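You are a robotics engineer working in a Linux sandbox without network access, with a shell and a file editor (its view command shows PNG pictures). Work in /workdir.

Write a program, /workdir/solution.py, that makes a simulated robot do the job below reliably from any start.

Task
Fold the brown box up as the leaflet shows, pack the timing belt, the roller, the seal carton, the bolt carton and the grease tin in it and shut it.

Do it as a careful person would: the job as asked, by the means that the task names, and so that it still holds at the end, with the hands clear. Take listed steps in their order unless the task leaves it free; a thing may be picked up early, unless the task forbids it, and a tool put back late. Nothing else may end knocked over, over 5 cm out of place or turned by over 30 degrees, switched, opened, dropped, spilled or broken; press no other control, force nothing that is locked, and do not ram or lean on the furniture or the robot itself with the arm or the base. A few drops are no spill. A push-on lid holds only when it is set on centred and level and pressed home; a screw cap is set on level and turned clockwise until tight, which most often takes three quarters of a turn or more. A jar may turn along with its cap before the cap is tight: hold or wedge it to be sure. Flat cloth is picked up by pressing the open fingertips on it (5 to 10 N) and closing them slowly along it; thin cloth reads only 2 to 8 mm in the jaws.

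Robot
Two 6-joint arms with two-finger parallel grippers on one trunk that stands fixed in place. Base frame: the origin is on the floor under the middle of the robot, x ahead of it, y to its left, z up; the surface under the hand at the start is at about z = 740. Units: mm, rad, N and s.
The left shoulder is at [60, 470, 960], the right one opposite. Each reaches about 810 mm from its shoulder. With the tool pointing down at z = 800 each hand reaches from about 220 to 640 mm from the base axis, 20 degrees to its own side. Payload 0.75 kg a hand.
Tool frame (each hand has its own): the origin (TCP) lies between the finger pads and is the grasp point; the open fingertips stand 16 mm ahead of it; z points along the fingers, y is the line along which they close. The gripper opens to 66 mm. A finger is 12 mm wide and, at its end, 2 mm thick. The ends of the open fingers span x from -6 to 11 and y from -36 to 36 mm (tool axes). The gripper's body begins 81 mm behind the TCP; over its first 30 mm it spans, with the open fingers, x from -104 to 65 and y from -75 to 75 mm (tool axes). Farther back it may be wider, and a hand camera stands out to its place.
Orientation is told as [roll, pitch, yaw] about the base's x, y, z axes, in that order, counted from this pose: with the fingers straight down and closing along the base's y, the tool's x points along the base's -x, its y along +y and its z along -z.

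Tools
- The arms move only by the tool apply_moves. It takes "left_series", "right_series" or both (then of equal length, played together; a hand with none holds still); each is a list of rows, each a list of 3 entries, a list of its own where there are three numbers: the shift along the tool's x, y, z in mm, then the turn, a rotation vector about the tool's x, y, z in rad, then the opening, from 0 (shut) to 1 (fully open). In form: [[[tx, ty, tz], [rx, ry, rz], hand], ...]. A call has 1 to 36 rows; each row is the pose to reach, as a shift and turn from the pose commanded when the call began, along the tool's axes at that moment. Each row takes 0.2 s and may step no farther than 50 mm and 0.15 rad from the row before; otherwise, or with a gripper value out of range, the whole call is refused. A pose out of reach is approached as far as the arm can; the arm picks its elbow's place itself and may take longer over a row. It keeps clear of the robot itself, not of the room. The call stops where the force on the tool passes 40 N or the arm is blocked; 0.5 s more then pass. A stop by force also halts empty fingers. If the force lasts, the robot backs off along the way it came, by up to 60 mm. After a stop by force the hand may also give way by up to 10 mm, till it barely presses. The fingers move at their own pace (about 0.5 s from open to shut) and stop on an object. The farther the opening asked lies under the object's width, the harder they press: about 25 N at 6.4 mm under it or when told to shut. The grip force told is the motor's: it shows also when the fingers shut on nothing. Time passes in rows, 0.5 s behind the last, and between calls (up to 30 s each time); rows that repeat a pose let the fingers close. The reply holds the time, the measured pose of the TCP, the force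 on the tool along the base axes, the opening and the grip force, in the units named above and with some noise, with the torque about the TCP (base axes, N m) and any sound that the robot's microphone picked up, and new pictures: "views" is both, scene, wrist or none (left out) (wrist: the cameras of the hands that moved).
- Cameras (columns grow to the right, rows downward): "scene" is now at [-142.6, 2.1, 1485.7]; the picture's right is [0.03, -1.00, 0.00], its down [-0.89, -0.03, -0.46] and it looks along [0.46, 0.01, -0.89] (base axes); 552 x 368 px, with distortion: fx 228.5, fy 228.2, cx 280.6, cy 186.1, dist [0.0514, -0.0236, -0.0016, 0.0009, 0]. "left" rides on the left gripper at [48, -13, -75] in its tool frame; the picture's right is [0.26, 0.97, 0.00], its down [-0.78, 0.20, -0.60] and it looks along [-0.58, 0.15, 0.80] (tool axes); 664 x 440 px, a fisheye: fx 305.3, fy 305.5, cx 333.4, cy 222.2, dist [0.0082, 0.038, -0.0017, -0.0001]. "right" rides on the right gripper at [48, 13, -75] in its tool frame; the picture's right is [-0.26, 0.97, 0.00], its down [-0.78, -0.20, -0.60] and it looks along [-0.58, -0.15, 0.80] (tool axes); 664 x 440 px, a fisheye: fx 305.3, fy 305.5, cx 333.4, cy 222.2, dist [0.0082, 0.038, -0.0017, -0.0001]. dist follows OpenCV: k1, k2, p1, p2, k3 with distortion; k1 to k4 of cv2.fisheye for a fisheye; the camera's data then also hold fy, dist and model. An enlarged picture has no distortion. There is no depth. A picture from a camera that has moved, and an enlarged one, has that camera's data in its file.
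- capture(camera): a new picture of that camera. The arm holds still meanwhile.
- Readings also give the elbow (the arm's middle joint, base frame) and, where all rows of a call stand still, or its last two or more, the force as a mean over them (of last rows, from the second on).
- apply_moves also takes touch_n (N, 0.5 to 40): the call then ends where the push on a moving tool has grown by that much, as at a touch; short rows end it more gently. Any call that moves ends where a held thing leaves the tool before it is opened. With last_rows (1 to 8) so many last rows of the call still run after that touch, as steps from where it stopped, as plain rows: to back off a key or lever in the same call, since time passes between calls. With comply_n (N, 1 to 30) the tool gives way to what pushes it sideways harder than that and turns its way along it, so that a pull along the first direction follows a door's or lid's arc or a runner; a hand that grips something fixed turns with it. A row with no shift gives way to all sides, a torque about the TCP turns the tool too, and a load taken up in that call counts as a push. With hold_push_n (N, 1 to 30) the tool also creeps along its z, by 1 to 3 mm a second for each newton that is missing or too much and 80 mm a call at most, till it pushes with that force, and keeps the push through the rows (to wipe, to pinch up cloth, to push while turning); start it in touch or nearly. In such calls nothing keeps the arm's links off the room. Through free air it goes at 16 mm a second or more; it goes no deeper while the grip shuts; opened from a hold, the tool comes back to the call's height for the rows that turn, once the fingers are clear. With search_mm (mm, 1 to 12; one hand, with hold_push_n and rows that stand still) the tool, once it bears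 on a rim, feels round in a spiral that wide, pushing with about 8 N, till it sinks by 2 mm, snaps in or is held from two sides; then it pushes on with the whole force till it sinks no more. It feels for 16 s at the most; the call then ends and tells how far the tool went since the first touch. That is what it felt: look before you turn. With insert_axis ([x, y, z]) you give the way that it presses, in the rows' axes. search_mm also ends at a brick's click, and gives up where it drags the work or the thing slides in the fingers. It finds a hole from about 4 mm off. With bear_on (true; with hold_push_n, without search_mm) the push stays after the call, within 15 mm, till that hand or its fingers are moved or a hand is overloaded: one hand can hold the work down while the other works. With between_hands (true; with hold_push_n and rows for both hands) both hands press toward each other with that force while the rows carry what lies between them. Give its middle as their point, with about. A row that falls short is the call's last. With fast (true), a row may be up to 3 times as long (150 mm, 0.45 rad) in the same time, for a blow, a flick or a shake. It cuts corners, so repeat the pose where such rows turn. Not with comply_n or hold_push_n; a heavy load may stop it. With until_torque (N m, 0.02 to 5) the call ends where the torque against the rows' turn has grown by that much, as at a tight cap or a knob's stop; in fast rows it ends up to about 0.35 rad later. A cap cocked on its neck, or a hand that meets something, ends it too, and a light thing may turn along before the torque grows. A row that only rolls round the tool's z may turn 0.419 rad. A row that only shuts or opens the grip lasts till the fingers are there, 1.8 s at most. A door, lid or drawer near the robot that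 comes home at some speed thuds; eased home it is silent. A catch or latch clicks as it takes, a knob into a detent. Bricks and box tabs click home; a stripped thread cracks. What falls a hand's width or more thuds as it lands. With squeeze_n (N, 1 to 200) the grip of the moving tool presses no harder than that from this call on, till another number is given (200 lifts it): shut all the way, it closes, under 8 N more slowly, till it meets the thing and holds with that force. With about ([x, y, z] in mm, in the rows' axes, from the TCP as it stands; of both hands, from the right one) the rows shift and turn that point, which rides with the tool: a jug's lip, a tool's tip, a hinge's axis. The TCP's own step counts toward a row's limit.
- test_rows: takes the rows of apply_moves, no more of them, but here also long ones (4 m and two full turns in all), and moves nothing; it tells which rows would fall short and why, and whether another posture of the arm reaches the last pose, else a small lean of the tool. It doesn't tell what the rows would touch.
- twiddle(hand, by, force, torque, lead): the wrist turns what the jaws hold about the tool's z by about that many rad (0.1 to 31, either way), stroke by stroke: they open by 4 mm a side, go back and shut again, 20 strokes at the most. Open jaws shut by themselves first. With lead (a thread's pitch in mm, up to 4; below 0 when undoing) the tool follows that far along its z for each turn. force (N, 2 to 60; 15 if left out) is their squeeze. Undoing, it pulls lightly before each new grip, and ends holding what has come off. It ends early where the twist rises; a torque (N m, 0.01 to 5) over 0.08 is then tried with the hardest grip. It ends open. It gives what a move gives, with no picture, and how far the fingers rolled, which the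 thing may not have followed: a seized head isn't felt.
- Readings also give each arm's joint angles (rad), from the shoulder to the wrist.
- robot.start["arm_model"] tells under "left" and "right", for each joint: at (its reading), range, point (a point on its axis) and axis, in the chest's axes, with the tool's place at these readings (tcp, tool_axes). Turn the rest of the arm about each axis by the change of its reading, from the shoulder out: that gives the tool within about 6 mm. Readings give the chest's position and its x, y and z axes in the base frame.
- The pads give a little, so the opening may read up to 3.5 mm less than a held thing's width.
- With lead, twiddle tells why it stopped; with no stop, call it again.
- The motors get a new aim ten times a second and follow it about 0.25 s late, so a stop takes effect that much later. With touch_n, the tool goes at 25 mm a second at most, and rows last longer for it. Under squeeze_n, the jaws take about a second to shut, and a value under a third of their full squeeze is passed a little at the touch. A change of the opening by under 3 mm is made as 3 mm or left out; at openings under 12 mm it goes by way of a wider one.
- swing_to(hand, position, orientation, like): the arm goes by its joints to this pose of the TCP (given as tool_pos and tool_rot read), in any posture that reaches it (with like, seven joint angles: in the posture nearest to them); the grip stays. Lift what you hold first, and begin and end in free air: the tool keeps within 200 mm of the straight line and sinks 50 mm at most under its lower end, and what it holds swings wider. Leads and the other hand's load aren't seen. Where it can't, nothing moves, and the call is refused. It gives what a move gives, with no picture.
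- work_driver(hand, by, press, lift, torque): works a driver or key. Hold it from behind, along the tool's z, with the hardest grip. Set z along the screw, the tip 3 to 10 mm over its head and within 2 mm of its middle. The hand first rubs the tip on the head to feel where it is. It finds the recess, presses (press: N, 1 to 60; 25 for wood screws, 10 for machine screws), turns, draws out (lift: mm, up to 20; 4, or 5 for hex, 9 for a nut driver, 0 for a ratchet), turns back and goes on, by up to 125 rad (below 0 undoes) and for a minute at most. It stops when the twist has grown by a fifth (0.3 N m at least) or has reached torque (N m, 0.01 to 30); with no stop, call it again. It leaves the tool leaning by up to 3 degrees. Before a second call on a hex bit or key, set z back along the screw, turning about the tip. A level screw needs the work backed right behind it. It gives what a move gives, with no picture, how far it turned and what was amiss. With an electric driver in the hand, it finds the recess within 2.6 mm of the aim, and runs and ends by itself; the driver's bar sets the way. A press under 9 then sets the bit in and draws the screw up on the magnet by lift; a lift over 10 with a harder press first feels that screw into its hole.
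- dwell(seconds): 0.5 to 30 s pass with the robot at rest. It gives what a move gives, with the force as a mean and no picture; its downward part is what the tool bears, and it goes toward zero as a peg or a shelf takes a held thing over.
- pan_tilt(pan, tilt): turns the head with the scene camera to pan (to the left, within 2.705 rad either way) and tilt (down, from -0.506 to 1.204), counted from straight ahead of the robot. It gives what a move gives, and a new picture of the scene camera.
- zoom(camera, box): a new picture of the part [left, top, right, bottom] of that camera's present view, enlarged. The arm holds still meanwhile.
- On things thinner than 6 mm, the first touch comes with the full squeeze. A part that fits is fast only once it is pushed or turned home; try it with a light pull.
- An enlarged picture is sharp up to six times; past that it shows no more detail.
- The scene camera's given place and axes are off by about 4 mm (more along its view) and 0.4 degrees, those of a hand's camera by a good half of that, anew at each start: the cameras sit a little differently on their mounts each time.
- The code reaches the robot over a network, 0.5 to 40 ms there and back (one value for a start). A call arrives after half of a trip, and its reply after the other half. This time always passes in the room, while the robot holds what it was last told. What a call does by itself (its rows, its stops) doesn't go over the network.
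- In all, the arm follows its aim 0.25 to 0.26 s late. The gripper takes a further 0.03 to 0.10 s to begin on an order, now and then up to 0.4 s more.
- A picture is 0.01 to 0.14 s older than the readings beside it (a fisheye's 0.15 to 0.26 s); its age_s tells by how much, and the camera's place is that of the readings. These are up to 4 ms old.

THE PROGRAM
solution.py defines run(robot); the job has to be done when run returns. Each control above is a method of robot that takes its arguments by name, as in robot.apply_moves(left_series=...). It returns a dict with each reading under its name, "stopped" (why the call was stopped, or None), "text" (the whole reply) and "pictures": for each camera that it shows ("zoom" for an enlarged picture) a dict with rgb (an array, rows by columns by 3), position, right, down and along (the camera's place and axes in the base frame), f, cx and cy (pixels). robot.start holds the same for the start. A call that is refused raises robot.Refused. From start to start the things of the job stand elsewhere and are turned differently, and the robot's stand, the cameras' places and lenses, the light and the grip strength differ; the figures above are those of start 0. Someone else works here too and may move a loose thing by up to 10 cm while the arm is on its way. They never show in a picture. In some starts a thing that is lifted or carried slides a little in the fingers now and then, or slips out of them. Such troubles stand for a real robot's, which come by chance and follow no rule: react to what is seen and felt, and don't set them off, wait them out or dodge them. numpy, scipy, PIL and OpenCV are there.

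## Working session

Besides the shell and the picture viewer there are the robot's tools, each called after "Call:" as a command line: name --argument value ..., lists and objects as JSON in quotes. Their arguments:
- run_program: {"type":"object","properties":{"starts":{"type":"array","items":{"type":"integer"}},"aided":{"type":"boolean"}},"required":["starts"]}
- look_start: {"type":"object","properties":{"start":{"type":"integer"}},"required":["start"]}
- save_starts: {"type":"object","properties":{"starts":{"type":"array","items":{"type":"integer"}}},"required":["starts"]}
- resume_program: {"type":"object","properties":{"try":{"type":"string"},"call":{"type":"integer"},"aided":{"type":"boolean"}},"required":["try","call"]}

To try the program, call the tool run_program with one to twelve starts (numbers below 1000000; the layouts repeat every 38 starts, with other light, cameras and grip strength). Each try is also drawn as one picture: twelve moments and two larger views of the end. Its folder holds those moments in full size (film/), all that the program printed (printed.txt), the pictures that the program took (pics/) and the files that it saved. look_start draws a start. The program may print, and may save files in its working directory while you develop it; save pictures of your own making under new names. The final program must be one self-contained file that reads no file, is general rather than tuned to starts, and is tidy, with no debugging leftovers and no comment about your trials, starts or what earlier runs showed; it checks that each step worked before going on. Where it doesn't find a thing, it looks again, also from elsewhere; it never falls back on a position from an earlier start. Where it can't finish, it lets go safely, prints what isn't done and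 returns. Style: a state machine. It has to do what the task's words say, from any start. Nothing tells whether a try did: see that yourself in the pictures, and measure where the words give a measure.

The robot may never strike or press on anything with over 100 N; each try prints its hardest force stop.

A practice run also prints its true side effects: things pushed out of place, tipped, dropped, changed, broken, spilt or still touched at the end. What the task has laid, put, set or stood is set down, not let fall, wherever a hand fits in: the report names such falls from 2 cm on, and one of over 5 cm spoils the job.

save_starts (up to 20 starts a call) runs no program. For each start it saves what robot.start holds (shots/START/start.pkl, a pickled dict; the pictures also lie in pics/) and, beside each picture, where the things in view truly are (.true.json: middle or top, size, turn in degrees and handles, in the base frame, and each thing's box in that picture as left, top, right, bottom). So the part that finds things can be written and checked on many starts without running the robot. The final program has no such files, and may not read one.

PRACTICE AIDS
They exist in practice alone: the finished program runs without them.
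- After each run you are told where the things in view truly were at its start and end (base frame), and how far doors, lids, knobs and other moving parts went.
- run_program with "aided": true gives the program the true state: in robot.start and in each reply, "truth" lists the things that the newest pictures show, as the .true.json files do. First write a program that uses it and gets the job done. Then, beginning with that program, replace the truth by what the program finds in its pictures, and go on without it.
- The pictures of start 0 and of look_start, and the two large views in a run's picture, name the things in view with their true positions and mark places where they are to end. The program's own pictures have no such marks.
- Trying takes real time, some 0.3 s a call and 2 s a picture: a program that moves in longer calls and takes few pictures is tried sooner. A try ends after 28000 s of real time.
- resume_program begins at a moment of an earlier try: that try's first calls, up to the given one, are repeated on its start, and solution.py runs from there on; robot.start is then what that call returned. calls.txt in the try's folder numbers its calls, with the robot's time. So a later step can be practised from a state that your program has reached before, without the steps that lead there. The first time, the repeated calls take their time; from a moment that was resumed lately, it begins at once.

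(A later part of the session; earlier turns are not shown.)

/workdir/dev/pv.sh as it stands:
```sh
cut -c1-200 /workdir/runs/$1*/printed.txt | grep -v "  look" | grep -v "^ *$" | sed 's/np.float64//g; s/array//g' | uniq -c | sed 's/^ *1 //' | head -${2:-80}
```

Call:
run_program --starts '[61,56,41,40,39,46,53,23,25,8,15,47]' --aided true

```text
start 61: the program ran to its end; ended at 1873 s after 972 calls; force stops 1, the hardest at 40 N; side effects: none; picture: runs/136_start61/film.png
truly, at the start (base frame, mm): brown box middle [440.0, 3.0, 741.0], turned 4.0 degrees; timing belt middle [516.0, -339.0, 753.0], turned 76.0 degrees; brown box inside top [440.0, 5.0, 743.0], turned 4.0 degrees; roller middle [605.0, -318.0, 753.0], turned 121.0 degrees; seal carton middle [319.0, 528.0, 751.0], turned 10.0 degrees; bolt carton middle [765.0, 384.0, 752.0], turned 44.0 degrees; grease tin middle [665.0, 448.0, 752.0], turned 56.0 degrees; brown box left front ear middle [323.0, -123.0, 741.0], turned to -0.0 degrees (shut 90.0, open 0.0); brown box left side middle [315.0, -6.0, 741.0], turned to 0.0 degrees (shut 90.0, open 0.0); brown box front wall middle [448.0, -113.0, 741.0], turned to -0.0 degrees (shut 90.0, open 0.0); brown box wall top middle [450.0, -140.0, 741.0], turned to -0.0 degrees (shut 90.0, open 0.0); brown box left back ear middle [307.0, 109.0, 741.0], turned to 0.0 degrees (shut 90.0, open 0.0); brown box inner wall middle [452.0, -167.0, 741.0], turned to 0.0 degrees (shut 90.0, open 0.0); scrap tray middle [525.0, 810.0, 753.0], turned -90.0 degrees; brown box back wall middle [432.0, 118.0, 741.0], turned to -0.0 degrees (shut 90.0, open 0.0); brown box right front ear middle [574.0, -106.0, 741.0], turned to -0.0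 degrees (shut 90.0, open 0.0)
truly, at the end (base frame, mm): brown box middle [376.0, -25.0, 741.0], turned 1.0 degrees; timing belt middle [323.0, -22.0, 756.0], turned 90.0 degrees; brown box inside top [376.0, -23.0, 743.0], turned 1.0 degrees; vice jaw middle [283.0, -680.0, 950.0], slid to -0.0 (shut 0.0, open 80.0); vice screw bar middle [208.0, -680.0, 926.0], turned to -0.0 degrees (shut 0.0, open 200.0)
truly, parts that move: brown box left front ear turns from 90 (shut) to 0 (open) degrees: -0 at the start, -69.7 to 158.3 on the way, 89.6 at the end; brown box left side turns from 90 (shut) to 0 (open) degrees: 0 at the start, 0 to 158.2 on the way, 89.5 at the end; brown box front wall turns from 90 (shut) to 0 (open) degrees: -0 at the start, -0.2 to 90.8 on the way, 89.4 at the end; brown box wall top turns from 90 (shut) to 0 (open) degrees: -0 at the start, -0.1 to 97.6 on the way, 92.7 at the end; brown box left back ear turns from 90 (shut) to 0 (open) degrees: 0 at the start, -69.7 to 160 on the way, 89.4 at the end; brown box inner wall turns from 90 (shut) to 0 (open) degrees: 0 at the start, 0 to 109.5 on the way, 86.5 at the end; brown box back wall turns from 90 (shut) to 0 (open) degrees: -0 at the start, -0.2 to 90.5 on the way, 87.4 at the end; brown box right front ear turns from 90 (shut) to 0 (open) degrees: -0 at the start, -33.9 to 144.9 on the way, 89.6 at the end

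start 56: the program ran to its end; ended at 1684 s after 917 calls; force stops 0; side effects: none; picture: runs/136_start56/film.png
truly, at the start (base frame, mm): brown box middle [348.0, -157.0, 741.0], turned 7.0 degrees; timing belt middle [463.0, -467.0, 753.0], turned 128.0 degrees; brown box inside top [348.0, -156.0, 743.0], turned 7.0 degrees; roller middle [298.0, -490.0, 753.0], turned 42.0 degrees; seal carton middle [575.0, 200.0, 751.0], turned -99.0 degrees; bolt carton middle [366.0, 359.0, 752.0], turned 98.0 degrees; grease tin middle [480.0, 279.0, 752.0], turned 152.0 degrees; brown box lid middle [319.0, 67.0, 741.0], turned to 0.0 degrees (shut 90.0, open 0.0); brown box front wall middle [363.0, -272.0, 741.0], turned to -0.0 degrees (shut 90.0, open 0.0); brown box left lid wing middle [204.0, 55.0, 741.0], turned to 0.0 degrees (shut 90.0, open 0.0); brown box lid flap middle [306.0, 172.0, 741.0], turned to 0.0 degrees (shut 90.0, open 0.0); brown box wall top middle [366.0, -299.0, 741.0], turned to -0.0 degrees (shut 90.0, open 0.0); brown box inner wall middle [370.0, -326.0, 741.0], turned to 0.0 degrees (shut 90.0, open 0.0); brown box back wall middle [333.0, -43.0, 741.0], turned to -0.0 degrees (shut 90.0, open 0.0); brown box left front ear middle [238.0, -290.0, 741.0], turned to -0.0 degrees (shut 90.0, open 0.0); brown box left side middle [223.0, -173.0, 741.0], turned to 0.0 degrees (shut 90.0, open 0.0)
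truly, at the end (base frame, mm): brown box middle [368.0, -28.0, 741.0], turned -1.0 degrees; timing belt middle [312.0, -16.0, 756.0], turned -90.0 degrees; brown box inside top [368.0, -26.0, 743.0], turned -1.0 degrees; seal carton middle [374.0, 11.0, 754.0], turned -1.0 degrees; scrap tray middle [375.0, 660.0, 753.0], turned -90.0 degrees; vice jaw middle [133.0, -830.0, 950.0], slid to -0.0 (shut 0.0, open 80.0)
truly, parts that move: brown box lid turns from 90 (shut) to 0 (open) degrees: 0 at the start, -1.3 to 92.9 on the way, 92.9 at the end; brown box front wall turns from 90 (shut) to 0 (open) degrees: -0 at the start, -0.2 to 90.7 on the way, 89.4 at the end; brown box left lid wing turns from 90 (shut) to 0 (open) degrees: 0 at the start, 0 to 160.8 on the way, 90 at the end; brown box lid flap turns from 90 (shut) to 0 (open) degrees: 0 at the start, 0 to 111.4 on the way, 86.7 at the end; brown box wall top turns from 90 (shut) to 0 (open) degrees: -0 at the start, -0 to 97.4 on the way, 92.3 at the end; brown box inner wall turns from 90 (shut) to 0 (open) degrees: 0 at the start, -0.1 to 109.9 on the way, 86.8 at the end; brown box back wall turns from 90 (shut) to 0 (open) degrees: -0 at the start, -0.2 to 90.5 on the way, 87.4 at the end; brown box left front ear turns from 90 (shut) to 0 (open) degrees: -0 at the start, -65.9 to 147 on the way, 89.6 at the end

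start 41: the program ran to its end; ended at 1744 s after 945 calls; force stops 0; side effects: none; picture: runs/136_start41/film.png
truly, at the start (base frame, mm): brown box middle [471.0, -46.0, 741.0], turned -5.0 degrees; timing belt middle [647.0, -276.0, 753.0], turned -160.0 degrees; brown box inside top [471.0, -44.0, 743.0], turned -5.0 degrees; roller middle [495.0, -353.0, 753.0], turned -121.0 degrees; seal carton middle [696.0, 361.0, 751.0], turned 65.0 degrees; bolt carton middle [570.0, 406.0, 752.0], turned -100.0 degrees; grease tin middle [358.0, 323.0, 752.0], turned 149.0 degrees; brown box left lid wing middle [375.0, 193.0, 741.0], turned to 0.0 degrees (shut 90.0, open 0.0); brown box left back ear middle [355.0, 80.0, 741.0], turned to 0.0 degrees (shut 90.0, open 0.0); brown box left side middle [346.0, -35.0, 741.0], turned to 0.0 degrees (shut 90.0, open 0.0); brown box left front ear middle [336.0, -152.0, 741.0], turned to -0.0 degrees (shut 90.0, open 0.0); brown box lid middle [490.0, 180.0, 741.0], turned to 0.0 degrees (shut 90.0, open 0.0); brown box back wall middle [480.0, 70.0, 741.0], turned to -0.0 degrees (shut 90.0, open 0.0); brown box lid flap middle [499.0, 286.0, 741.0], turned to 0.0 degrees (shut 90.0, open 0.0); brown box front wall middle [461.0, -161.0, 741.0], turned to -0.0 degrees (shut 90.0, open 0.0); brown box wall top middle [459.0, -188.0, 741.0], turned to -0.0 degrees (shut 90.0, open 0.0)
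truly, at the end (base frame, mm): brown box middle [374.0, -30.0, 741.0], turned -1.0 degrees; timing belt middle [320.0, -22.0, 756.0], turned 90.0 degrees; brown box inside top [374.0, -29.0, 743.0], turned -1.0 degrees; seal carton middle [378.0, 9.0, 754.0], turned 89.0 degrees; vice jaw middle [283.0, -730.0, 950.0], slid to -0.0 (shut 0.0, open 80.0); vice screw bar middle [208.0, -730.0, 926.0], turned to -0.0 degrees (shut 0.0, open 200.0)
truly, parts that move: brown box left lid wing turns from 90 (shut) to 0 (open) degrees: 0 at the start, 0 to 160.1 on the way, 89.5 at the end; brown box left back ear turns from 90 (shut) to 0 (open) degrees: 0 at the start, -73.8 to 158.5 on the way, 89.4 at the end; brown box left side turns from 90 (shut) to 0 (open) degrees: 0 at the start, 0 to 159.7 on the way, 89.5 at the end; brown box left front ear turns from 90 (shut) to 0 (open) degrees: -0 at the start, -73.8 to 161.9 on the way, 89.6 at the end; brown box lid turns from 90 (shut) to 0 (open) degrees: 0 at the start, -0.4 to 92.8 on the way, 92.8 at the end; brown box back wall turns from 90 (shut) to 0 (open) degrees: -0 at the start, -0.2 to 90.5 on the way, 87.3 at the end; brown box lid flap turns from 90 (shut) to 0 (open) degrees: 0 at the start, 0 to 111.9 on the way, 86.8 at the end; brown box front wall turns from 90 (shut) to 0 (open) degrees: -0 at the start, -0.2 to 90.6 on the way, 89.4 at the end

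start 40: the program ran to its end; ended at 1417 s after 788 calls; force stops 0; side effects: none; picture: runs/136_start40/film.png
truly, at the start (base frame, mm): brown box middle [449.0, -161.0, 741.0], turned 22.0 degrees; timing belt middle [586.0, -441.0, 753.0], turned 124.0 degrees; brown box inside top [449.0, -160.0, 743.0], turned 22.0 degrees; roller middle [352.0, -389.0, 753.0], turned 175.0 degrees; seal carton middle [553.0, 197.0, 751.0], turned -159.0 degrees; bolt carton middle [350.0, 249.0, 752.0], turned -121.0 degrees; grease tin middle [645.0, 351.0, 752.0], turned 112.0 degrees; brown box left side middle [333.0, -208.0, 741.0], turned to 0.0 degrees (shut 90.0, open 0.0); brown box left back ear middle [290.0, -101.0, 741.0], turned to 0.0 degrees (shut 90.0, open 0.0); brown box left front ear middle [377.0, -317.0, 741.0], turned to -0.0 degrees (shut 90.0, open 0.0); brown box back wall middle [406.0, -54.0, 741.0], turned to -0.0 degrees (shut 90.0, open 0.0); brown box front wall middle [492.0, -269.0, 741.0], turned to -0.0 degrees (shut 90.0, open 0.0); brown box wall top middle [503.0, -294.0, 741.0], turned to -0.0 degrees (shut 90.0, open 0.0); brown box inner wall middle [513.0, -319.0, 741.0], turned to 0.0 degrees (shut 90.0, open 0.0); brown box left lid wing middle [257.0, 9.0, 741.0], turned to 0.0 degrees (shut 90.0, open 0.0); brown box lid flap middle [326.0, 147.0, 741.0], turned to 0.0 degrees (shut 90.0, open 0.0)
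truly, at the end (base frame, mm): brown box middle [400.0, -52.0, 741.0], turned 1.0 degrees; timing belt middle [586.0, -441.0, 753.0], turned 124.0 degrees; brown box inside top [400.0, -50.0, 743.0], turned 1.0 degrees; roller middle [352.0, -389.0, 753.0], turned 175.0 degrees; seal carton middle [461.0, 392.0, 751.0], turned 0.0 degrees; bolt carton middle [359.0, 371.0, 752.0], turned 0.0 degrees; grease tin middle [645.0, 351.0, 752.0], turned 112.0 degrees; vice jaw middle [283.0, -830.0, 950.0], slid to -0.0 (shut 0.0, open 80.0); vice screw bar middle [208.0, -830.0, 926.0], turned to -0.0 degrees (shut 0.0, open 200.0); brown box lid flap middle [396.0, 280.0, 742.0], turned to 0.1 degrees (shut 90.0, open 0.0); scrap tray middle [525.0, 660.0, 753.0], turned -90.0 degrees; brown box inner wall middle [402.0, -221.0, 747.0], turned to 4.4 degrees (shut 90.0, open 0.0); brown box wall top middle [402.0, -195.0, 742.0], turned to 7.0 degrees (shut 90.0, open 0.0); brown box left lid wing middle [282.0, 176.0, 742.0], turned to 0.2 degrees (shut 90.0, open 0.0); brown box left front ear middle [329.0, -145.0, 766.0], turned to 83.0 degrees (shut 90.0, open 0.0)
truly, parts that move: brown box left side turns from 90 (shut) to 0 (open) degrees: 0 at the start, 0 to 158.6 on the way, 89.7 at the end; brown box left back ear turns from 90 (shut) to 0 (open) degrees: 0 at the start, -69.9 to 159 on the way, 88.2 at the end; brown box left front ear turns from 90 (shut) to 0 (open) degrees: -0 at the start, -70 to 147.2 on the way, 83 at the end; brown box back wall turns from 90 (shut) to 0 (open) degrees: -0 at the start, -0 to 0.4 on the way, 0 at the end; brown box front wall turns from 90 (shut) to 0 (open) degrees: -0 at the start, -2 to 0.9 on the way, 0.4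 at the end; brown box wall top turns from 90 (shut) to 0 (open) degrees: -0 at the start, -0.1 to 30.3 on the way, 7 at the end; brown box inner wall turns from 90 (shut) to 0 (open) degrees: 0 at the start, -3.6 to 21.9 on the way, 4.4 at the end; brown box left lid wing turns from 90 (shut) to 0 (open) degrees: 0 at the start, 0 to 0.4 on the way, 0.2 at the end

start 39: the program ran to its end; ended at 1708 s after 942 calls; force stops 0; side effects: none; picture: runs/136_start39/film.png
truly, at the start (base frame, mm): brown box middle [422.0, -105.0, 741.0], turned -4.0 degrees; timing belt middle [437.0, -501.0, 753.0], turned -66.0 degrees; brown box inside top [422.0, -104.0, 743.0], turned -4.0 degrees; roller middle [279.0, -335.0, 753.0], turned -10.0 degrees; seal carton middle [477.0, 392.0, 751.0], turned 101.0 degrees; bolt carton middle [693.0, 340.0, 752.0], turned -98.0 degrees; grease tin middle [298.0, 277.0, 752.0], turned 91.0 degrees; brown box left lid wing middle [324.0, 132.0, 741.0], turned to 0.0 degrees (shut 90.0, open 0.0); brown box left side middle [297.0, -96.0, 741.0], turned to 0.0 degrees (shut 90.0, open 0.0); brown box lid middle [439.0, 120.0, 741.0], turned to 0.0 degrees (shut 90.0, open 0.0); brown box left back ear middle [306.0, 19.0, 741.0], turned to 0.0 degrees (shut 90.0, open 0.0); brown box left front ear middle [288.0, -213.0, 741.0], turned to -0.0 degrees (shut 90.0, open 0.0); brown box lid flap middle [447.0, 226.0, 741.0], turned to 0.0 degrees (shut 90.0, open 0.0); brown box back wall middle [431.0, 10.0, 741.0], turned to -0.0 degrees (shut 90.0, open 0.0); brown box front wall middle [413.0, -221.0, 741.0], turned to -0.0 degrees (shut 90.0, open 0.0); brown box wall top middle [411.0, -248.0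, 741.0], turned to -0.0 degrees (shut 90.0, open 0.0)
truly, at the end (base frame, mm): brown box middle [374.0, -23.0, 741.0], turned 1.0 degrees; timing belt middle [318.0, -17.0, 756.0], turned 91.0 degrees; brown box inside top [374.0, -21.0, 743.0], turned 1.0 degrees; vice jaw middle [233.0, -780.0, 950.0], slid to -0.0 (shut 0.0, open 80.0); vice screw bar middle [158.0, -780.0, 926.0], turned to -0.0 degrees (shut 0.0, open 200.0); scrap tray middle [475.0, 710.0, 753.0], turned -90.0 degrees
truly, parts that move: brown box left lid wing turns from 90 (shut) to 0 (open) degrees: 0 at the start, 0 to 160.1 on the way, 89.2 at the end; brown box left side turns from 90 (shut) to 0 (open) degrees: 0 at the start, 0 to 157.3 on the way, 89.5 at the end; brown box lid turns from 90 (shut) to 0 (open) degrees: 0 at the start, -0.3 to 93.2 on the way, 93.2 at the end; brown box left back ear turns from 90 (shut) to 0 (open) degrees: 0 at the start, -68 to 159.2 on the way, 89.4 at the end; brown box left front ear turns from 90 (shut) to 0 (open) degrees: -0 at the start, -68 to 159.1 on the way, 89.6 at the end; brown box lid flap turns from 90 (shut) to 0 (open) degrees: 0 at the start, 0 to 110.6 on the way, 86.5 at the end; brown box back wall turns from 90 (shut) to 0 (open) degrees: -0 at the start, -0.2 to 90.5 on the way, 87.4 at the end; brown box front wall turns from 90 (shut) to 0 (open) degrees: -0 at the start, -0.2 to 90.6 on the way, 89.4 at the end

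start 46: the program ran to its end; ended at 1728 s after 910 calls; force stops 0; side effects: none; picture: runs/136_start46/film.png
truly, at the start (base frame, mm): brown box middle [440.0, -31.0, 741.0], turned 21.0 degrees; timing belt middle [650.0, -291.0, 753.0], turned 123.0 degrees; brown box inside top [439.0, -29.0, 743.0], turned 21.0 degrees; roller middle [338.0, -337.0, 753.0], turned 136.0 degrees; seal carton middle [572.0, 373.0, 751.0], turned -51.0 degrees; bolt carton middle [411.0, 435.0, 752.0], turned -66.0 degrees; grease tin middle [702.0, 471.0, 752.0], turned 134.0 degrees; brown box right lid wing middle [467.0, 225.0, 741.0], turned to 0.0 degrees (shut 90.0, open 0.0); brown box left side middle [322.0, -75.0, 741.0], turned to 0.0 degrees (shut 90.0, open 0.0); brown box lid flap middle [323.0, 280.0, 741.0], turned to 0.0 degrees (shut 90.0, open 0.0); brown box left back ear middle [282.0, 33.0, 741.0], turned to 0.0 degrees (shut 90.0, open 0.0); brown box lid middle [360.0, 181.0, 741.0], turned to 0.0 degrees (shut 90.0, open 0.0); brown box left front ear middle [364.0, -185.0, 741.0], turned to -0.0 degrees (shut 90.0, open 0.0); brown box back wall middle [399.0, 78.0, 741.0], turned to -0.0 degrees (shut 90.0, open 0.0); brown box right back ear middle [517.0, 121.0, 741.0], turned to 0.0 degrees (shut 90.0, open 0.0); brown box front wall middle [481.0, -139.0, 741.0], turned to -0.0 degrees (shut 90.0, open 0.0)
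truly, at the end (base frame, mm): brown box middle [371.0, -24.0, 741.0], turned 0.0 degrees; timing belt middle [315.0, -17.0, 756.0], turned 89.0 degrees; brown box inside top [371.0, -22.0, 743.0], turned 0.0 degrees; vice jaw middle [283.0, -680.0, 950.0], slid to -0.0 (shut 0.0, open 80.0); vice screw bar middle [208.0, -680.0, 926.0], turned to -0.0 degrees (shut 0.0, open 200.0)
truly, parts that move: brown box right lid wing turns from 90 (shut) to 0 (open) degrees: 0 at the start, 0 to 160.9 on the way, 89.8 at the end; brown box left side turns from 90 (shut) to 0 (open) degrees: 0 at the start, 0 to 158.7 on the way, 89.5 at the end; brown box lid flap turns from 90 (shut) to 0 (open) degrees: 0 at the start, 0 to 110.3 on the way, 86.8 at the end; brown box left back ear turns from 90 (shut) to 0 (open) degrees: 0 at the start, -71 to 157.8 on the way, 89.4 at the end; brown box lid turns from 90 (shut) to 0 (open) degrees: 0 at the start, -0.4 to 92.8 on the way, 92.8 at the end; brown box left front ear turns from 90 (shut) to 0 (open) degrees: -0 at the start, -71 to 148.9 on the way, 89.6 at the end; brown box back wall turns from 90 (shut) to 0 (open) degrees: -0 at the start, -0.2 to 90.5 on the way, 87.4 at the end; brown box right back ear turns from 90 (shut) to 0 (open) degrees: 0 at the start, -75.3 to 158.5 on the way, 89.4 at the end

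start 53: the program ran to its end; ended at 1783 s after 950 calls; force stops 0; side effects: none; picture: runs/136_start53/film.png
truly, at the start (base frame, mm): brown box middle [411.0, -88.0, 741.0], turned -11.0 degrees; timing belt middle [704.0, -333.0, 753.0], turned 121.0 degrees; brown box inside top [412.0, -86.0, 743.0], turned -11.0 degrees; roller middle [508.0, -453.0, 753.0], turned 67.0 degrees; seal carton middle [339.0, 365.0, 751.0], turned 151.0 degrees; bolt carton middle [516.0, 348.0, 752.0], turned 82.0 degrees; grease tin middle [727.0, 370.0, 752.0], turned -102.0 degrees; brown box left side middle [288.0, -63.0, 741.0], turned to 0.0 degrees (shut 90.0, open 0.0); brown box left front ear middle [265.0, -178.0, 741.0], turned to -0.0 degrees (shut 90.0, open 0.0); brown box front wall middle [388.0, -201.0, 741.0], turned to -0.0 degrees (shut 90.0, open 0.0); brown box wall top middle [383.0, -228.0, 741.0], turned to -0.0 degrees (shut 90.0, open 0.0); brown box inner wall middle [378.0, -254.0, 741.0], turned to 0.0 degrees (shut 90.0, open 0.0); brown box left lid wing middle [343.0, 160.0, 741.0], turned to 0.0 degrees (shut 90.0, open 0.0); brown box left back ear middle [311.0, 50.0, 741.0], turned to 0.0 degrees (shut 90.0, open 0.0); brown box lid middle [456.0, 134.0, 741.0], turned to 0.0 degrees (shut 90.0, open 0.0); brown box back wall middle [434.0, 26.0, 741.0], turned to -0.0 degrees (shut 90.0, open 0.0)
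truly, at the end (base frame, mm): brown box middle [368.0, -28.0, 741.0], turned 0.0 degrees; timing belt middle [317.0, -22.0, 756.0], turned -90.0 degrees; brown box inside top [368.0, -27.0, 743.0], turned 0.0 degrees; vice jaw middle [283.0, -780.0, 950.0], slid to -0.0 (shut 0.0, open 80.0); vice screw bar middle [208.0, -780.0, 926.0], turned to -0.0 degrees (shut 0.0, open 200.0); scrap tray middle [525.0, 710.0, 753.0], turned -90.0 degrees
truly, parts that move: brown box left side turns from 90 (shut) to 0 (open) degrees: 0 at the start, 0 to 159.3 on the way, 89.4 at the end; brown box left front ear turns from 90 (shut) to 0 (open) degrees: -0 at the start, -72.5 to 145 on the way, 89.6 at the end; brown box front wall turns from 90 (shut) to 0 (open) degrees: -0 at the start, -0.2 to 90.6 on the way, 89.4 at the end; brown box wall top turns from 90 (shut) to 0 (open) degrees: -0 at the start, -0.1 to 97.4 on the way, 92.2 at the end; brown box inner wall turns from 90 (shut) to 0 (open) degrees: 0 at the start, 0 to 109.7 on the way, 86.9 at the end; brown box left lid wing turns from 90 (shut) to 0 (open) degrees: 0 at the start, 0 to 161.4 on the way, 88.9 at the end; brown box left back ear turns from 90 (shut) to 0 (open) degrees: 0 at the start, -72.5 to 156.5 on the way, 89.4 at the end; brown box lid turns from 90 (shut) to 0 (open) degrees: 0 at the start, -0.3 to 93.1 on the way, 93.1 at the end

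start 23: the program ran to its end; ended at 1713 s after 906 calls; force stops 0; side effects: none; picture: runs/136_start23/film.png
truly, at the start (base frame, mm): brown box middle [440.0, 3.0, 741.0], turned 4.0 degrees; timing belt middle [516.0, -339.0, 753.0], turned 76.0 degrees; brown box inside top [440.0, 4.0, 743.0], turned 4.0 degrees; roller middle [605.0, -318.0, 753.0], turned 121.0 degrees; seal carton middle [320.0, 528.0, 751.0], turned 10.0 degrees; bolt carton middle [766.0, 384.0, 752.0], turned 44.0 degrees; grease tin middle [666.0, 448.0, 752.0], turned 56.0 degrees; brown box lid flap middle [417.0, 334.0, 741.0], turned to 0.0 degrees (shut 90.0, open 0.0); brown box lid middle [425.0, 228.0, 741.0], turned to 0.0 degrees (shut 90.0, open 0.0); brown box left lid wing middle [309.0, 224.0, 741.0], turned to 0.0 degrees (shut 90.0, open 0.0); brown box right lid wing middle [540.0, 240.0, 741.0], turned to 0.0 degrees (shut 90.0, open 0.0); brown box left side middle [315.0, -6.0, 741.0], turned to 0.0 degrees (shut 90.0, open 0.0); brown box left front ear middle [323.0, -123.0, 741.0], turned to -0.0 degrees (shut 90.0, open 0.0); brown box back wall middle [432.0, 118.0, 741.0], turned to -0.0 degrees (shut 90.0, open 0.0); brown box left back ear middle [307.0, 109.0, 741.0], turned to 0.0 degrees (shut 90.0, open 0.0); brown box right back ear middle [557.0, 126.0, 741.0], turned to 0.0 degrees (shut 90.0, open 0.0)
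truly, at the end (base frame, mm): brown box middle [376.0, -22.0, 741.0], turned 0.0 degrees; timing belt middle [322.0, -19.0, 756.0], turned 91.0 degrees; brown box inside top [376.0, -20.0, 743.0], turned 0.0 degrees; vice jaw middle [283.0, -680.0, 950.0], slid to -0.0 (shut 0.0, open 80.0); vice screw bar middle [208.0, -680.0, 926.0], turned to -0.0 degrees (shut 0.0, open 200.0)
truly, parts that move: brown box lid flap turns from 90 (shut) to 0 (open) degrees: 0 at the start, 0 to 114 on the way, 86.8 at the end; brown box lid turns from 90 (shut) to 0 (open) degrees: 0 at the start, -0.4 to 92.8 on the way, 92.8 at the end; brown box left lid wing turns from 90 (shut) to 0 (open) degrees: 0 at the start, 0 to 160.7 on the way, 89 at the end; brown box right lid wing turns from 90 (shut) to 0 (open) degrees: 0 at the start, 0 to 159.8 on the way, 89.8 at the end; brown box left side turns from 90 (shut) to 0 (open) degrees: 0 at the start, 0 to 158.3 on the way, 89.5 at the end; brown box left front ear turns from 90 (shut) to 0 (open) degrees: -0 at the start, -69.4 to 145.8 on the way, 89.6 at the end; brown box back wall turns from 90 (shut) to 0 (open) degrees: -0 at the start, -0.2 to 90.5 on the way, 87.4 at the end; brown box left back ear turns from 90 (shut) to 0 (open) degrees: 0 at the start, -69.4 to 159.8 on the way, 89.4 at the end

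start 25: the program ran to its end; ended at 1695 s after 924 calls; force stops 0; side effects: none; picture: runs/136_start25/film.png
truly, at the start (base frame, mm): brown box middle [374.0, -213.0, 741.0], turned -7.0 degrees; timing belt middle [560.0, -484.0, 753.0], turned -148.0 degrees; brown box inside top [374.0, -211.0, 743.0], turned -7.0 degrees; roller middle [357.0, -438.0, 753.0], turned -145.0 degrees; seal carton middle [600.0, 130.0, 751.0], turned -18.0 degrees; bolt carton middle [432.0, 269.0, 752.0], turned 15.0 degrees; grease tin middle [294.0, 265.0, 752.0], turned -24.0 degrees; brown box lid middle [400.0, 12.0, 741.0], turned to 0.0 degrees (shut 90.0, open 0.0); brown box left lid wing middle [286.0, 29.0, 741.0], turned to 0.0 degrees (shut 90.0, open 0.0); brown box back wall middle [388.0, -98.0, 741.0], turned to -0.0 degrees (shut 90.0, open 0.0); brown box left back ear middle [263.0, -84.0, 741.0], turned to 0.0 degrees (shut 90.0, open 0.0); brown box lid flap middle [413.0, 117.0, 741.0], turned to 0.0 degrees (shut 90.0, open 0.0); brown box front wall middle [361.0, -328.0, 741.0], turned to -0.0 degrees (shut 90.0, open 0.0); brown box wall top middle [357.0, -355.0, 741.0], turned to -0.0 degrees (shut 90.0, open 0.0); brown box inner wall middle [354.0, -382.0, 741.0], turned to 0.0 degrees (shut 90.0, open 0.0); brown box right lid wing middle [516.0, 2.0, 741.0], turned to 0.0 degrees (shut 90.0, open 0.0)
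truly, at the end (base frame, mm): brown box middle [362.0, -13.0, 741.0], turned 2.0 degrees; timing belt middle [308.0, -7.0, 756.0], turned 93.0 degrees; brown box inside top [362.0, -11.0, 743.0], turned 2.0 degrees; seal carton middle [365.0, 25.0, 754.0], turned 1.0 degrees; scrap tray middle [475.0, 610.0, 753.0], turned -90.0 degrees; vice jaw middle [233.0, -880.0, 950.0], slid to -0.0 (shut 0.0, open 80.0)
truly, parts that move: brown box lid turns from 90 (shut) to 0 (open) degrees: 0 at the start, -1.2 to 93 on the way, 93 at the end; brown box left lid wing turns from 90 (shut) to 0 (open) degrees: 0 at the start, 0 to 153.8 on the way, 88.2 at the end; brown box back wall turns from 90 (shut) to 0 (open) degrees: -0 at the start, -0.2 to 90.5 on the way, 87.4 at the end; brown box left back ear turns from 90 (shut) to 0 (open) degrees: 0 at the start, -71.7 to 155.2 on the way, 89.4 at the end; brown box lid flap turns from 90 (shut) to 0 (open) degrees: 0 at the start, 0 to 108.7 on the way, 86.6 at the end; brown box front wall turns from 90 (shut) to 0 (open) degrees: -0 at the start, -1.8 to 90.5 on the way, 89.4 at the end; brown box wall top turns from 90 (shut) to 0 (open) degrees: -0 at the start, -0.1 to 97.5 on the way, 92.3 at the end; brown box inner wall turns from 90 (shut) to 0 (open) degrees: 0 at the start, 0 to 109.8 on the way, 86.8 at the end

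start 8: the program ran to its end; ended at 1726 s after 911 calls; force stops 0; side effects: none; picture: runs/136_start8/film.png
truly, at the start (base frame, mm): brown box middle [440.0, -31.0, 741.0], turned 21.0 degrees; timing belt middle [650.0, -291.0, 753.0], turned 123.0 degrees; brown box inside top [439.0, -29.0, 743.0], turned 21.0 degrees; roller middle [338.0, -337.0, 753.0], turned 136.0 degrees; seal carton middle [572.0, 373.0, 751.0], turned -51.0 degrees; bolt carton middle [411.0, 435.0, 752.0], turned -66.0 degrees; grease tin middle [702.0, 471.0, 752.0], turned 134.0 degrees; brown box left side middle [322.0, -75.0, 741.0], turned to 0.0 degrees (shut 90.0, open 0.0); brown box left front ear middle [364.0, -185.0, 741.0], turned to -0.0 degrees (shut 90.0, open 0.0); brown box left back ear middle [282.0, 33.0, 741.0], turned to 0.0 degrees (shut 90.0, open 0.0); brown box front wall middle [481.0, -139.0, 741.0], turned to -0.0 degrees (shut 90.0, open 0.0); brown box back wall middle [399.0, 78.0, 741.0], turned to -0.0 degrees (shut 90.0, open 0.0); brown box wall top middle [490.0, -165.0, 741.0], turned to -0.0 degrees (shut 90.0, open 0.0); brown box lid middle [360.0, 181.0, 741.0], turned to 0.0 degrees (shut 90.0, open 0.0); brown box inner wall middle [500.0, -190.0, 741.0], turned to 0.0 degrees (shut 90.0, open 0.0); brown box lid flap middle [323.0, 280.0, 741.0], turned to 0.0 degrees (shut 90.0, open 0.0)
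truly, at the end (base frame, mm): brown box middle [377.0, -23.0, 741.0], turned 0.0 degrees; timing belt middle [323.0, -16.0, 756.0], turned -90.0 degrees; brown box inside top [377.0, -22.0, 743.0], turned 0.0 degrees; vice jaw middle [283.0, -680.0, 950.0], slid to -0.0 (shut 0.0, open 80.0); vice screw bar middle [208.0, -680.0, 926.0], turned to -0.0 degrees (shut 0.0, open 200.0)
truly, parts that move: brown box left side turns from 90 (shut) to 0 (open) degrees: 0 at the start, 0 to 158.9 on the way, 89.5 at the end; brown box left front ear turns from 90 (shut) to 0 (open) degrees: -0 at the start, -71.1 to 146.4 on the way, 89.6 at the end; brown box left back ear turns from 90 (shut) to 0 (open) degrees: 0 at the start, -71.1 to 158.5 on the way, 89.4 at the end; brown box front wall turns from 90 (shut) to 0 (open) degrees: -0 at the start, -0.2 to 90.6 on the way, 89.4 at the end; brown box back wall turns from 90 (shut) to 0 (open) degrees: -0 at the start, -0.2 to 90.5 on the way, 87.3 at the end; brown box wall top turns from 90 (shut) to 0 (open) degrees: -0 at the start, -0.1 to 97 on the way, 92.4 at the end; brown box lid turns from 90 (shut) to 0 (open) degrees: 0 at the start, -0.3 to 92.8 on the way, 92.8 at the end; brown box inner wall turns from 90 (shut) to 0 (open) degrees: 0 at the start, 0 to 109.8 on the way, 86.7 at the end

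start 15: the program ran to its end; ended at 1857 s after 983 calls; force stops 0; side effects: none; picture: runs/136_start15/film.png
truly, at the start (base frame, mm): brown box middle [411.0, -88.0, 741.0], turned -11.0 degrees; timing belt middle [704.0, -333.0, 753.0], turned 121.0 degrees; brown box inside top [412.0, -86.0, 743.0], turned -11.0 degrees; roller middle [508.0, -453.0, 753.0], turned 67.0 degrees; seal carton middle [339.0, 365.0, 751.0], turned 151.0 degrees; bolt carton middle [516.0, 348.0, 752.0], turned 82.0 degrees; grease tin middle [727.0, 370.0, 752.0], turned -102.0 degrees; brown box left lid wing middle [343.0, 160.0, 741.0], turned to 0.0 degrees (shut 90.0, open 0.0); brown box left back ear middle [311.0, 50.0, 741.0], turned to 0.0 degrees (shut 90.0, open 0.0); brown box lid middle [456.0, 134.0, 741.0], turned to 0.0 degrees (shut 90.0, open 0.0); brown box left front ear middle [265.0, -178.0, 741.0], turned to -0.0 degrees (shut 90.0, open 0.0); brown box front wall middle [388.0, -201.0, 741.0], turned to -0.0 degrees (shut 90.0, open 0.0); brown box left side middle [288.0, -63.0, 741.0], turned to 0.0 degrees (shut 90.0, open 0.0); brown box back wall middle [434.0, 26.0, 741.0], turned to -0.0 degrees (shut 90.0, open 0.0); brown box wall top middle [383.0, -228.0, 741.0], turned to -0.0 degrees (shut 90.0, open 0.0); brown box lid flap middle [477.0, 238.0, 741.0], turned to 0.0 degrees (shut 90.0, open 0.0)
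truly, at the end (base frame, mm): brown box middle [374.0, -31.0, 741.0], turned 0.0 degrees; timing belt middle [317.0, -23.0, 756.0], turned -90.0 degrees; brown box inside top [374.0, -29.0, 743.0], turned 0.0 degrees; vice jaw middle [283.0, -780.0, 950.0], slid to -0.0 (shut 0.0, open 80.0); vice screw bar middle [208.0, -780.0, 926.0], turned to -0.0 degrees (shut 0.0, open 200.0); scrap tray middle [525.0, 710.0, 753.0], turned -90.0 degrees
truly, parts that move: brown box left lid wing turns from 90 (shut) to 0 (open) degrees: 0 at the start, 0 to 162.3 on the way, 89.5 at the end; brown box left back ear turns from 90 (shut) to 0 (open) degrees: 0 at the start, -69.7 to 157.5 on the way, 89.4 at the end; brown box lid turns from 90 (shut) to 0 (open) degrees: 0 at the start, -1.2 to 92.7 on the way, 92.7 at the end; brown box left front ear turns from 90 (shut) to 0 (open) degrees: -0 at the start, -69.7 to 144.2 on the way, 89.6 at the end; brown box front wall turns from 90 (shut) to 0 (open) degrees: -0 at the start, -0.2 to 90.7 on the way, 89.4 at the end; brown box left side turns from 90 (shut) to 0 (open) degrees: 0 at the start, 0 to 158.4 on the way, 89.4 at the end; brown box back wall turns from 90 (shut) to 0 (open) degrees: -0 at the start, -0.2 to 90.5 on the way, 87.3 at the end; brown box wall top turns from 90 (shut) to 0 (open) degrees: -0 at the start, -0 to 97.9 on the way, 92.1 at the end

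start 47: the program ran to its end; ended at 1858 s after 981 calls; force stops 1, the hardest at 40 N; side effects: none; picture: runs/136_start47/film.png
truly, at the start (base frame, mm): brown box middle [424.0, -45.0, 741.0], turned 24.0 degrees; timing belt middle [679.0, -362.0, 753.0], turned 136.0 degrees; brown box inside top [423.0, -43.0, 743.0], turned 24.0 degrees; roller middle [486.0, -381.0, 753.0], turned 6.0 degrees; seal carton middle [325.0, 376.0, 751.0], turned -63.0 degrees; bolt carton middle [467.0, 343.0, 752.0], turned -101.0 degrees; grease tin middle [560.0, 256.0, 752.0], turned -109.0 degrees; brown box left side middle [309.0, -96.0, 741.0], turned to 0.0 degrees (shut 90.0, open 0.0); brown box left front ear middle [357.0, -203.0, 741.0], turned to -0.0 degrees (shut 90.0, open 0.0); brown box left back ear middle [263.0, 9.0, 741.0], turned to 0.0 degrees (shut 90.0, open 0.0); brown box front wall middle [471.0, -151.0, 741.0], turned to -0.0 degrees (shut 90.0, open 0.0); brown box wall top middle [482.0, -176.0, 741.0], turned to -0.0 degrees (shut 90.0, open 0.0); brown box lid middle [332.0, 162.0, 741.0], turned to -0.0 degrees (shut 90.0, open 0.0); brown box back wall middle [377.0, 61.0, 741.0], turned to -0.0 degrees (shut 90.0, open 0.0); brown box inner wall middle [493.0, -200.0, 741.0], turned to -0.0 degrees (shut 90.0, open 0.0); brown box lid flap middle [289.0, 259.0, 741.0], turned to 0.0 degrees (shut 90.0, open 0.0)
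truly, at the end (base frame, mm): brown box middle [373.0, -25.0, 741.0], turned 0.0 degrees; timing belt middle [320.0, -19.0, 756.0], turned -90.0 degrees; brown box inside top [373.0, -23.0, 743.0], turned 0.0 degrees; vice jaw middle [283.0, -780.0, 950.0], slid to -0.0 (shut 0.0, open 80.0); vice screw bar middle [208.0, -780.0, 926.0], turned to -0.0 degrees (shut 0.0, open 200.0); scrap tray middle [525.0, 710.0, 753.0], turned -90.0 degrees
truly, parts that move: brown box left side turns from 90 (shut) to 0 (open) degrees: 0 at the start, 0 to 158.8 on the way, 89.4 at the end; brown box left front ear turns from 90 (shut) to 0 (open) degrees: -0 at the start, -70.6 to 145.4 on the way, 89.6 at the end; brown box left back ear turns from 90 (shut) to 0 (open) degrees: 0 at the start, -70.6 to 158.3 on the way, 89.4 at the end; brown box front wall turns from 90 (shut) to 0 (open) degrees: -0 at the start, -0.2 to 90.6 on the way, 89.4 at the end; brown box wall top turns from 90 (shut) to 0 (open) degrees: -0 at the start, -0.1 to 97.4 on the way, 91.7 at the end; brown box lid turns from 90 (shut) to 0 (open) degrees: -0 at the start, -0.4 to 92.8 on the way, 92.8 at the end; brown box back wall turns from 90 (shut) to 0 (open) degrees: -0 at the start, -0.2 to 90.5 on the way, 87.4 at the end; brown box inner wall turns from 90 (shut) to 0 (open) degrees: -0 at the start, -0 to 109.8 on the way, 87.4 at the end
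```

```bash
cd /workdir && sh dev/pv.sh 136_start40 200 | cut -c1-220 | tail -120
```

```text
== survey the table @call 1 t=1
  map_table[7] (([686., -42.]), (274.0), [(-738.0)], [(600.0)], {'timi': [601.0, -437.0], 'roll': [366.0, -384.0], 'seal': [565.0, 203.0], 'bolt': [361.0, 253.0], 'g
== calibrate the arms @call 8 t=12
  map_table[56] (([672., -51.]), (262.0), [(-742.0)], [(592.0)], {'timi': [578.0, -442.0], 'roll': [346.0, -388.0], 'seal': [553.0, 195.0], 'bolt': [351.0, 249.0], '
== raise the far side @call 57 t=107
  spot sK seal carton [551.8 195.1 740. ] [-1.2 -1.9 -1.5]
  plan[59] ('seal carton', (0.91), 'left', (90, 10), ([460., 390., 740.]))
  spot lK seal carton [551.9 195.1 740. ] [-1.1 -1.9 -0.6]
  spot sK bolt carton [350.1 248.7 740. ] [ 0.1 -0.3  0.2]
  plan[77] ('bolt carton', (0.98), 'left', (90, 0), ([360., 370., 740.]))
  spot lK bolt carton [349.3 248.2 740. ] [-0.7 -0.8 -0.1]
  drag[100] [385. -60.   0.]
  drag[110] [385. -60.   0.]
== raise the near side @call 166 t=313
  drag[175] [437. -60.   0.]
   NOTE[192] stopped in row 11 (right hand): the held thing left the tool pinch:1326 raise_flap:1387 side:1978
== fold the near back ear in @call 233 t=443
  drag[242] [399. -60.   0.]
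== fold the near front ear in @call 273 t=532
== fold the far back ear in @call 303 t=588
== fold the far front ear in @call 334 t=650
== bend the inner wall @call 365 t=710
Failed to bend the inner wall: the box has been moved.
== bend the inner wall @call 409 t=794
  drag[417] [399. -60.   0.]
== lock the front wall @call 424 t=831
  roll_front[469] w=4.8 wt=9 iw=4 fs=74 ffe=97 fbe=88 ns=90 nbe=88
Failed to lock the front wall: the inner wall did not come down.
== lock the front wall @call 477 t=920
  roll_front[521] w=5.5 wt=9 iw=4 fs=74 ffe=96 fbe=88 ns=90 nbe=88
Failed to lock the front wall: the inner wall did not come down.
== lock the front wall @call 529 t=1004
  roll_front[573] w=4.8 wt=8 iw=4 fs=74 ffe=97 fbe=88 ns=90 nbe=88
Failed to lock the front wall: the inner wall did not come down.
== lock the front wall @call 581 t=1086
  roll_front[625] w=5.5 wt=8 iw=4 fs=75 ffe=96 fbe=88 ns=90 nbe=88
Failed to lock the front wall: the inner wall did not come down.
== lock the front wall @call 633 t=1168
  roll_front[677] w=5.5 wt=7 iw=4 fs=74 ffe=95 fbe=88 ns=90 nbe=88
Failed to lock the front wall: the inner wall did not come down.
== lock the front wall @call 685 t=1250
  roll_front[729] w=5.9 wt=7 iw=4 fs=74 ffe=97 fbe=88 ns=90 nbe=88
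Failed to lock the front wall: the inner wall did not come down.
== lock the front wall @call 737 t=1332
  roll_front[781] w=5.5 wt=7 iw=4 fs=75 ffe=95 fbe=88 ns=90 nbe=88
Failed to lock the front wall: the inner wall did not come down.
Not done: lock the front wall, raise the far wing, raise the near wing, raise the flap, slide the box between the hands, pack the timing belt, pack the roller, pack the seal carton, pack the bolt cart
final wt=7 iw=4 nfe=83
```

```bash
cd /workdir && cat src/p6_job.py
```

```text
# ------------------------------------------------------------------------------------------- the job

LOCKED = (*FRONT, 'far side', 'near side', 'far front ear', 'near front ear')
TRIES = 7


class Job(Folding, Carrying):
    """The state machine. A state that works leads to the next; one that fails leads by 'recover' back to itself."""

    def __init__(self, robot):
        body = Body(robot)
        super().__init__(body, Bench(body))
        self.states = {
            'survey the table': self.survey,
            'calibrate the arms': self.calibrate,
            **{f'raise the {end} side': partial(self.side, end) for end in ('far', 'near')},
            **{f'fold the {end} {row} ear in': partial(self.ear, end, row)
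               for end in ('near', 'far') for row in ('back', 'front')},
            'bend the inner wall': self.inner_wall,
            'lock the front wall': self.front,
            **{f'raise the {end} wing': partial(self.wing, end) for end in ('far', 'near')},
            'raise the flap': self.flap,
            'slide the box between the hands': self.centre,
            **{f'pack the {name}': partial(self.pack, name) for name in KINDS},
            'raise the lid': self.raise_lid,
            'shut the box': self.shut,
        }
        self.todo, self.failures = list(self.states), Counter()

    def run(self):
        state = self.todo[0]
        while state != 'end':
            state = self.recover() if state == 'recover' else self.attempt(state)
        print('Not done: ' + ', '.join(self.todo) + '.' if self.todo else 'The box is folded, packed and shut.')

    def attempt(self, state):
        try:
            self.states[state]()
        except (Trouble, self.body.robot.Refused) as trouble:
            print(f'Failed to {state}: {trouble}.')
            self.failures[state] += 1
            return 'recover'
        self.todo.remove(state)
        return self.todo[0] if self.todo else 'end'

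    def recover(self):
        """Take the hands out of the work; then try again, or give up."""
        for _ in range(3):
            try:
                for arm in sorted(self.body.arms, key=lambda arm: -arm.tip()[2]):
                    if arm.tip()[2] < TABLE + 240:
                        self.withdraw(arm)
                self.park()
                break
            except (Trouble, self.body.robot.Refused) as trouble:
                print(f'Failed to clear the hands: {trouble}.')
        return self.todo[0] if self.failures[self.todo[0]] < TRIES else 'end'

    # ---- getting ready

    def survey(self):
        self.park()
        self.bench.survey()

    def calibrate(self):
        """Photograph the flat blank from many poses of each hand; this tells the joints' and cameras' errors."""
        bench, random = self.bench, np.random.default_rng(sum(self.failures.values()))
        views = [bench.look()]
        for arm, span in (self.right, (-170, 30)), (self.left, (30, 280)):
            ways, solids = [], bench.solids(box=True)
            for x, y, z, turn, way_of_lean, lean in random.uniform((-130, span[0], 60, -50, -25, 0),
                                                                   (110, span[1], 150, 140, 115, 40), (300, 6)):
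                axes = tool_axes(np.r_[heading(90 + arm.sign * turn), 0], -lean * np.r_[heading(arm.sign * way_of_lean), 0])
                way = Way(bench.box.at(x, y, z), axes, OPEN)
                if len(ways) < 10 and arm.ease([way], solids, room=40) > 0.8:
                    ways.append(way)
            for way in sorted(ways, key=lambda way: arm.solve(way)[5]):
                arm.travel(way, solids, margin=25)
                views.append(bench.wrist(arm))
            self.park(arm)
        before = bench.box
        bench.look()
        if np.linalg.norm(bench.box.origin - before.origin) > 3:
            raise Trouble('the blank has been moved')
        bench.box, bench.errors = fit_cameras(views, bench.box)
        for arm in self.body.arms:
            arm.set_offsets(bench.errors[arm.name][6:])
        bench.survey()

    def bring(self, goal, low, high, areas=()):
        """Drag the box to `goal` unless it stands between `low` and `high`; clear its way and these areas of items."""
        bench = self.bench
        for _ in range(12):
            self.park()
            bench.spot(bench.look())
            for name in sorted(KINDS.keys() - bench.items.keys()):
                self.locate(name)
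            place = bench.box.place
            there = np.all((place >= low) & (place <= high))
            boxes = [bench.box.changed(share * (goal - place) * (not there)) for share in np.linspace(0.2, 1, 5)]
            in_way = [item for item in bench.items.values() if intrudes(item, boxes[-1], areas)
                      or not there and any(intrudes(item, box, BLANK) for box in boxes)]
            if in_way:
                self.put_aside(self.locate(in_way[0].name), boxes)
            elif there:
                return
            else:
                self.drag(boxes[-1])
        raise Trouble('the box does not come to its place')

    def prepare(self, near=0, far=142, turn=0, farthest=406, landing=0):
        """Make room for folding work that reaches this far from the box's middle toward and away from the robot.

        A finger is to come down on the table as far as `landing` in front of the box's middle.
        """
        landing += self.bench.edge
        low, high = max(PLATFORM_EDGE + near, landing, 345), min(self.bench.leaflet[0] - far, max(farthest, landing + 14))
        low = min(low, high - 8)
        spare = min(7, (high - low) / 2)
        self.bring((np.clip(402, low + spare, high - spare), -60, turn), (low, -68, turn - 0.04), (high, -52, turn + 0.04),
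                   ELBOW_ROOM)

    def release(self, holder):
        self.park(holder.other)
        self.lift_off(holder)

    # ---- folding

    @staticmethod
    def side_flap(end):
        return Flap(f'{end} side', np.array([SIDES[end] * HALF_X, -50, 0]), -SIDES[end] * EX, WALL, -10 * EY, 0.35, 12, 154)

    def side(self, end):
        if end == 'far':
            self.prepare(far=163, farthest=392)
        elif self.bench.leaflet[0] > 548:
            self.prepare(near=211, landing=168)
        else:
            self.prepare(near=207, far=128, turn=0.09)
        self.hold(self.left, (-28 if end == 'far' else 0, 55), EX, 40, OPEN, 26)
        self.raise_flap(self.right, self.side_flap(end), 84, -80, (f'{end} front ear', f'{end} back ear'))
        self.release(self.left)

    def ear(self, end, row):
        name, arm, y = f'{end} {row} ear', *((self.right, -1) if row == 'front' else (self.left, 1))
        self.prepare(**{end: 158 if end == 'far' else 193})
        if row == 'front':
            self.hold(self.left, (0, 42), EX, 40, 52, 26)
        else:
            self.hold(self.right, (0, -20), -EX, -25, 30, 26)
        for top in (146, 149, 152, None):
            angle = self.peer(arm, 115 * y, name)[name]
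            if angle > 72:
                return self.release(arm.other)
            if top:
                self.bench.expect(**{name: self.turn_ear(arm, SIDES[end], y, angle, top + 3 * y)})
        raise Trouble(f'the {name} does not stay in')

    def inner_wall(self):
        self.prepare()
        flap = Flap('inner wall', np.array([-15, -143, 0]), EY, 49.3, ZERO, 0, 0, 0)
        for vigour in (5, 5, 7, 9, 9):
            angles = self.peer(self.right, -160, 'wall top')
            bend = angles['wall top'] + angles['inner wall']
            if bend > 12:
                return
            bend = self.pinch(self.right, flap, bend * (bend > 4), vigour, inset=9, farthest=40)
            self.bench.expect(wall_top=bend / 2, inner_wall=0)
        raise Trouble('the inner wall does not stay up')

    def front_stands(self):
        angles = self.peer(self.right, -120, *FRONT, height=110)
        stands = angles['front wall'] > 80 and sum(map(angles.get, FRONT)) > 200
        if stands:
            self.bench.expect(**dict.fromkeys(LOCKED, 90))
        return stands

    def front(self):
        bench, right, x = self.bench, self.right, 45
        self.park()
        bench.look(*FRONT)
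        self.prepare(far=170)
        self.hold(self.left, (0, 45), EX, 40, 8, 26)
        if self.front_stands():
            self.approach(right, Way(bench.box.at(x, -80, 22), bench.box.tool(EY), 40))
        else:
            for end in SIDES:
                angle = self.peer(right, -80, f'{end} side')[f'{end} side']
                if angle < 88:
                    self.sweep(right, self.side_flap(end), angle, 96)
            angles = self.peer(right, -150, *FRONT, height=110)
            self.body.clicks = 0
            (self.shove_front if sum(map(angles.get, FRONT)) > 130 else self.roll_front)(right, x)
            bench.expect(**dict.fromkeys(LOCKED, 90))
        self.lock_front(right, x, self.left)
        self.park(self.left)
        if not (self.front_stands() and self.body.clicks):
            raise Trouble('the tabs did not click into their slots')
        bench.bent -= set(LOCKED)

    def wing(self, end):
        if end == 'far':
            self.prepare(far=150)
        else:
            self.prepare(near=208, far=115, landing=156)
        self.hold(self.right, (-45 if end == 'far' else 0, 164), EX, -36, 20, 24)
        lean = EY * (4 if end == 'far' else 10)
        flap = Flap(f'{end} wing', np.array([SIDES[end] * WING_X, 272, 0]), -SIDES[end] * EX, 40, lean, 0.28, 10, 158)
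        self.raise_flap(self.left, flap, 88, 290)
        self.release(self.right)

    def flap(self):
        """The flap is bent only part of the way: its spring against the front wall is what keeps the lid shut."""
        self.prepare(far=115)
        self.hold(self.right, (-35, 164), EX, -36, 20, 24)
        self.raise_flap(self.left, Flap('flap', np.array([0, 312.7, 0]), -EY, FLAP, ZERO, 0.3, 10, 96), 46, 320)
        self.release(self.right)

    # ---- packing and shutting

    def centre(self):
        low = max(350, self.bench.edge + HALF_X)
        self.bring((max(367, low + 8), -15, 0), (low, -35, -0.07), (max(384, low + 16), 5, 0.07))

    def pack(self, name):
        """Set an item down at its place in the box. One that has fallen in is taken up again, if that can be done."""
        bench, set_down = self.bench, False
        for attempt in range(7):
            self.park()
            bench.look()
            item = self.locate(name)
            goal, inside = self.slot(item), bench.in_box(item) and not item.tipped
            if inside and set_down and np.linalg.norm(item.foot[:2] - goal.foot[:2]) < 9 and bench.wall_gap(item) > 5:
                return
            rating, *how = self.plan(item, self.either_way(goal))
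            if inside and (set_down and rating < 0.1 or attempt + self.failures[f'pack the {name}'] > 4):
                return
            if rating > 0.1:
                self.carry(item, *how)
                set_down = True
            else:
                self.put_aside(item, [bench.box])
        raise Trouble(f'the {name} does not get into the box')

    def opening(self):
        """Measure how far the lid has come round, from 0 (flat on the table) to 180 degrees (shut)."""
        self.bench.look(*BACK)
        return sum(map(self.bench.box.angles.get, BACK))

    def spread_walls(self):
        """Set both side walls upright; the right hand ends holding the near one."""
        self.steady(self.right, 1)
        self.withdraw(self.right)
        self.bench.look()
        self.steady(self.right, -1)

    def raise_lid(self):
        self.park()
        self.opening()
        self.spread_walls()
        for _ in range(3):
            if self.opening() > 12:
                break
            self.peer(self.left, 115)
            for side in SIDES.values():
                self.turn_ear(self.left, side, 1, 72, 104)
            self.peer(self.left, 280, 'near wing')
            self.lift_lid(self.left)
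            self.bench.expect(back_wall=12, lid=12)
            self.park(self.left)
        else:
            raise Trouble('the lid does not stay up')
        self.swing_lid(self.left, LID_UP)
        self.withdraw(self.right)
        self.left.move(self.peg(70, 8, 140, 48), self.peg(40, 0, 150, 48), self.peg(28, 0, 190, 48), step=15)
        self.bench.expect(back_wall=48, lid=6)
        self.park()
        self.opening()
        if self.bench.box.angles['back wall'] < 20:
            raise Trouble('the back wall did not come up')

    def shut(self):
        bench = self.bench
        self.park()
        self.opening()
        if self.failures['shut the box'] and bench.box.angles['lid'] < 40:
            bench.expect(flap=54)
            self.spread_walls()
            self.withdraw(self.right)
            self.park()
        self.swing_lid(self.left, LID_OVER)
        bench.look('lid')
        self.tuck_flap(self.right, self.left)
        self.park()
        self.right.wait(5)
        bench.look('lid', 'flap')
        if bench.agreement < 0.93 or sum(map(bench.box.angles.get, BACK)) < 175 or bench.box.angles['flap'] < 42:
            raise Trouble('the lid does not stay shut')


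def run(robot):
    Job(robot).run()
```

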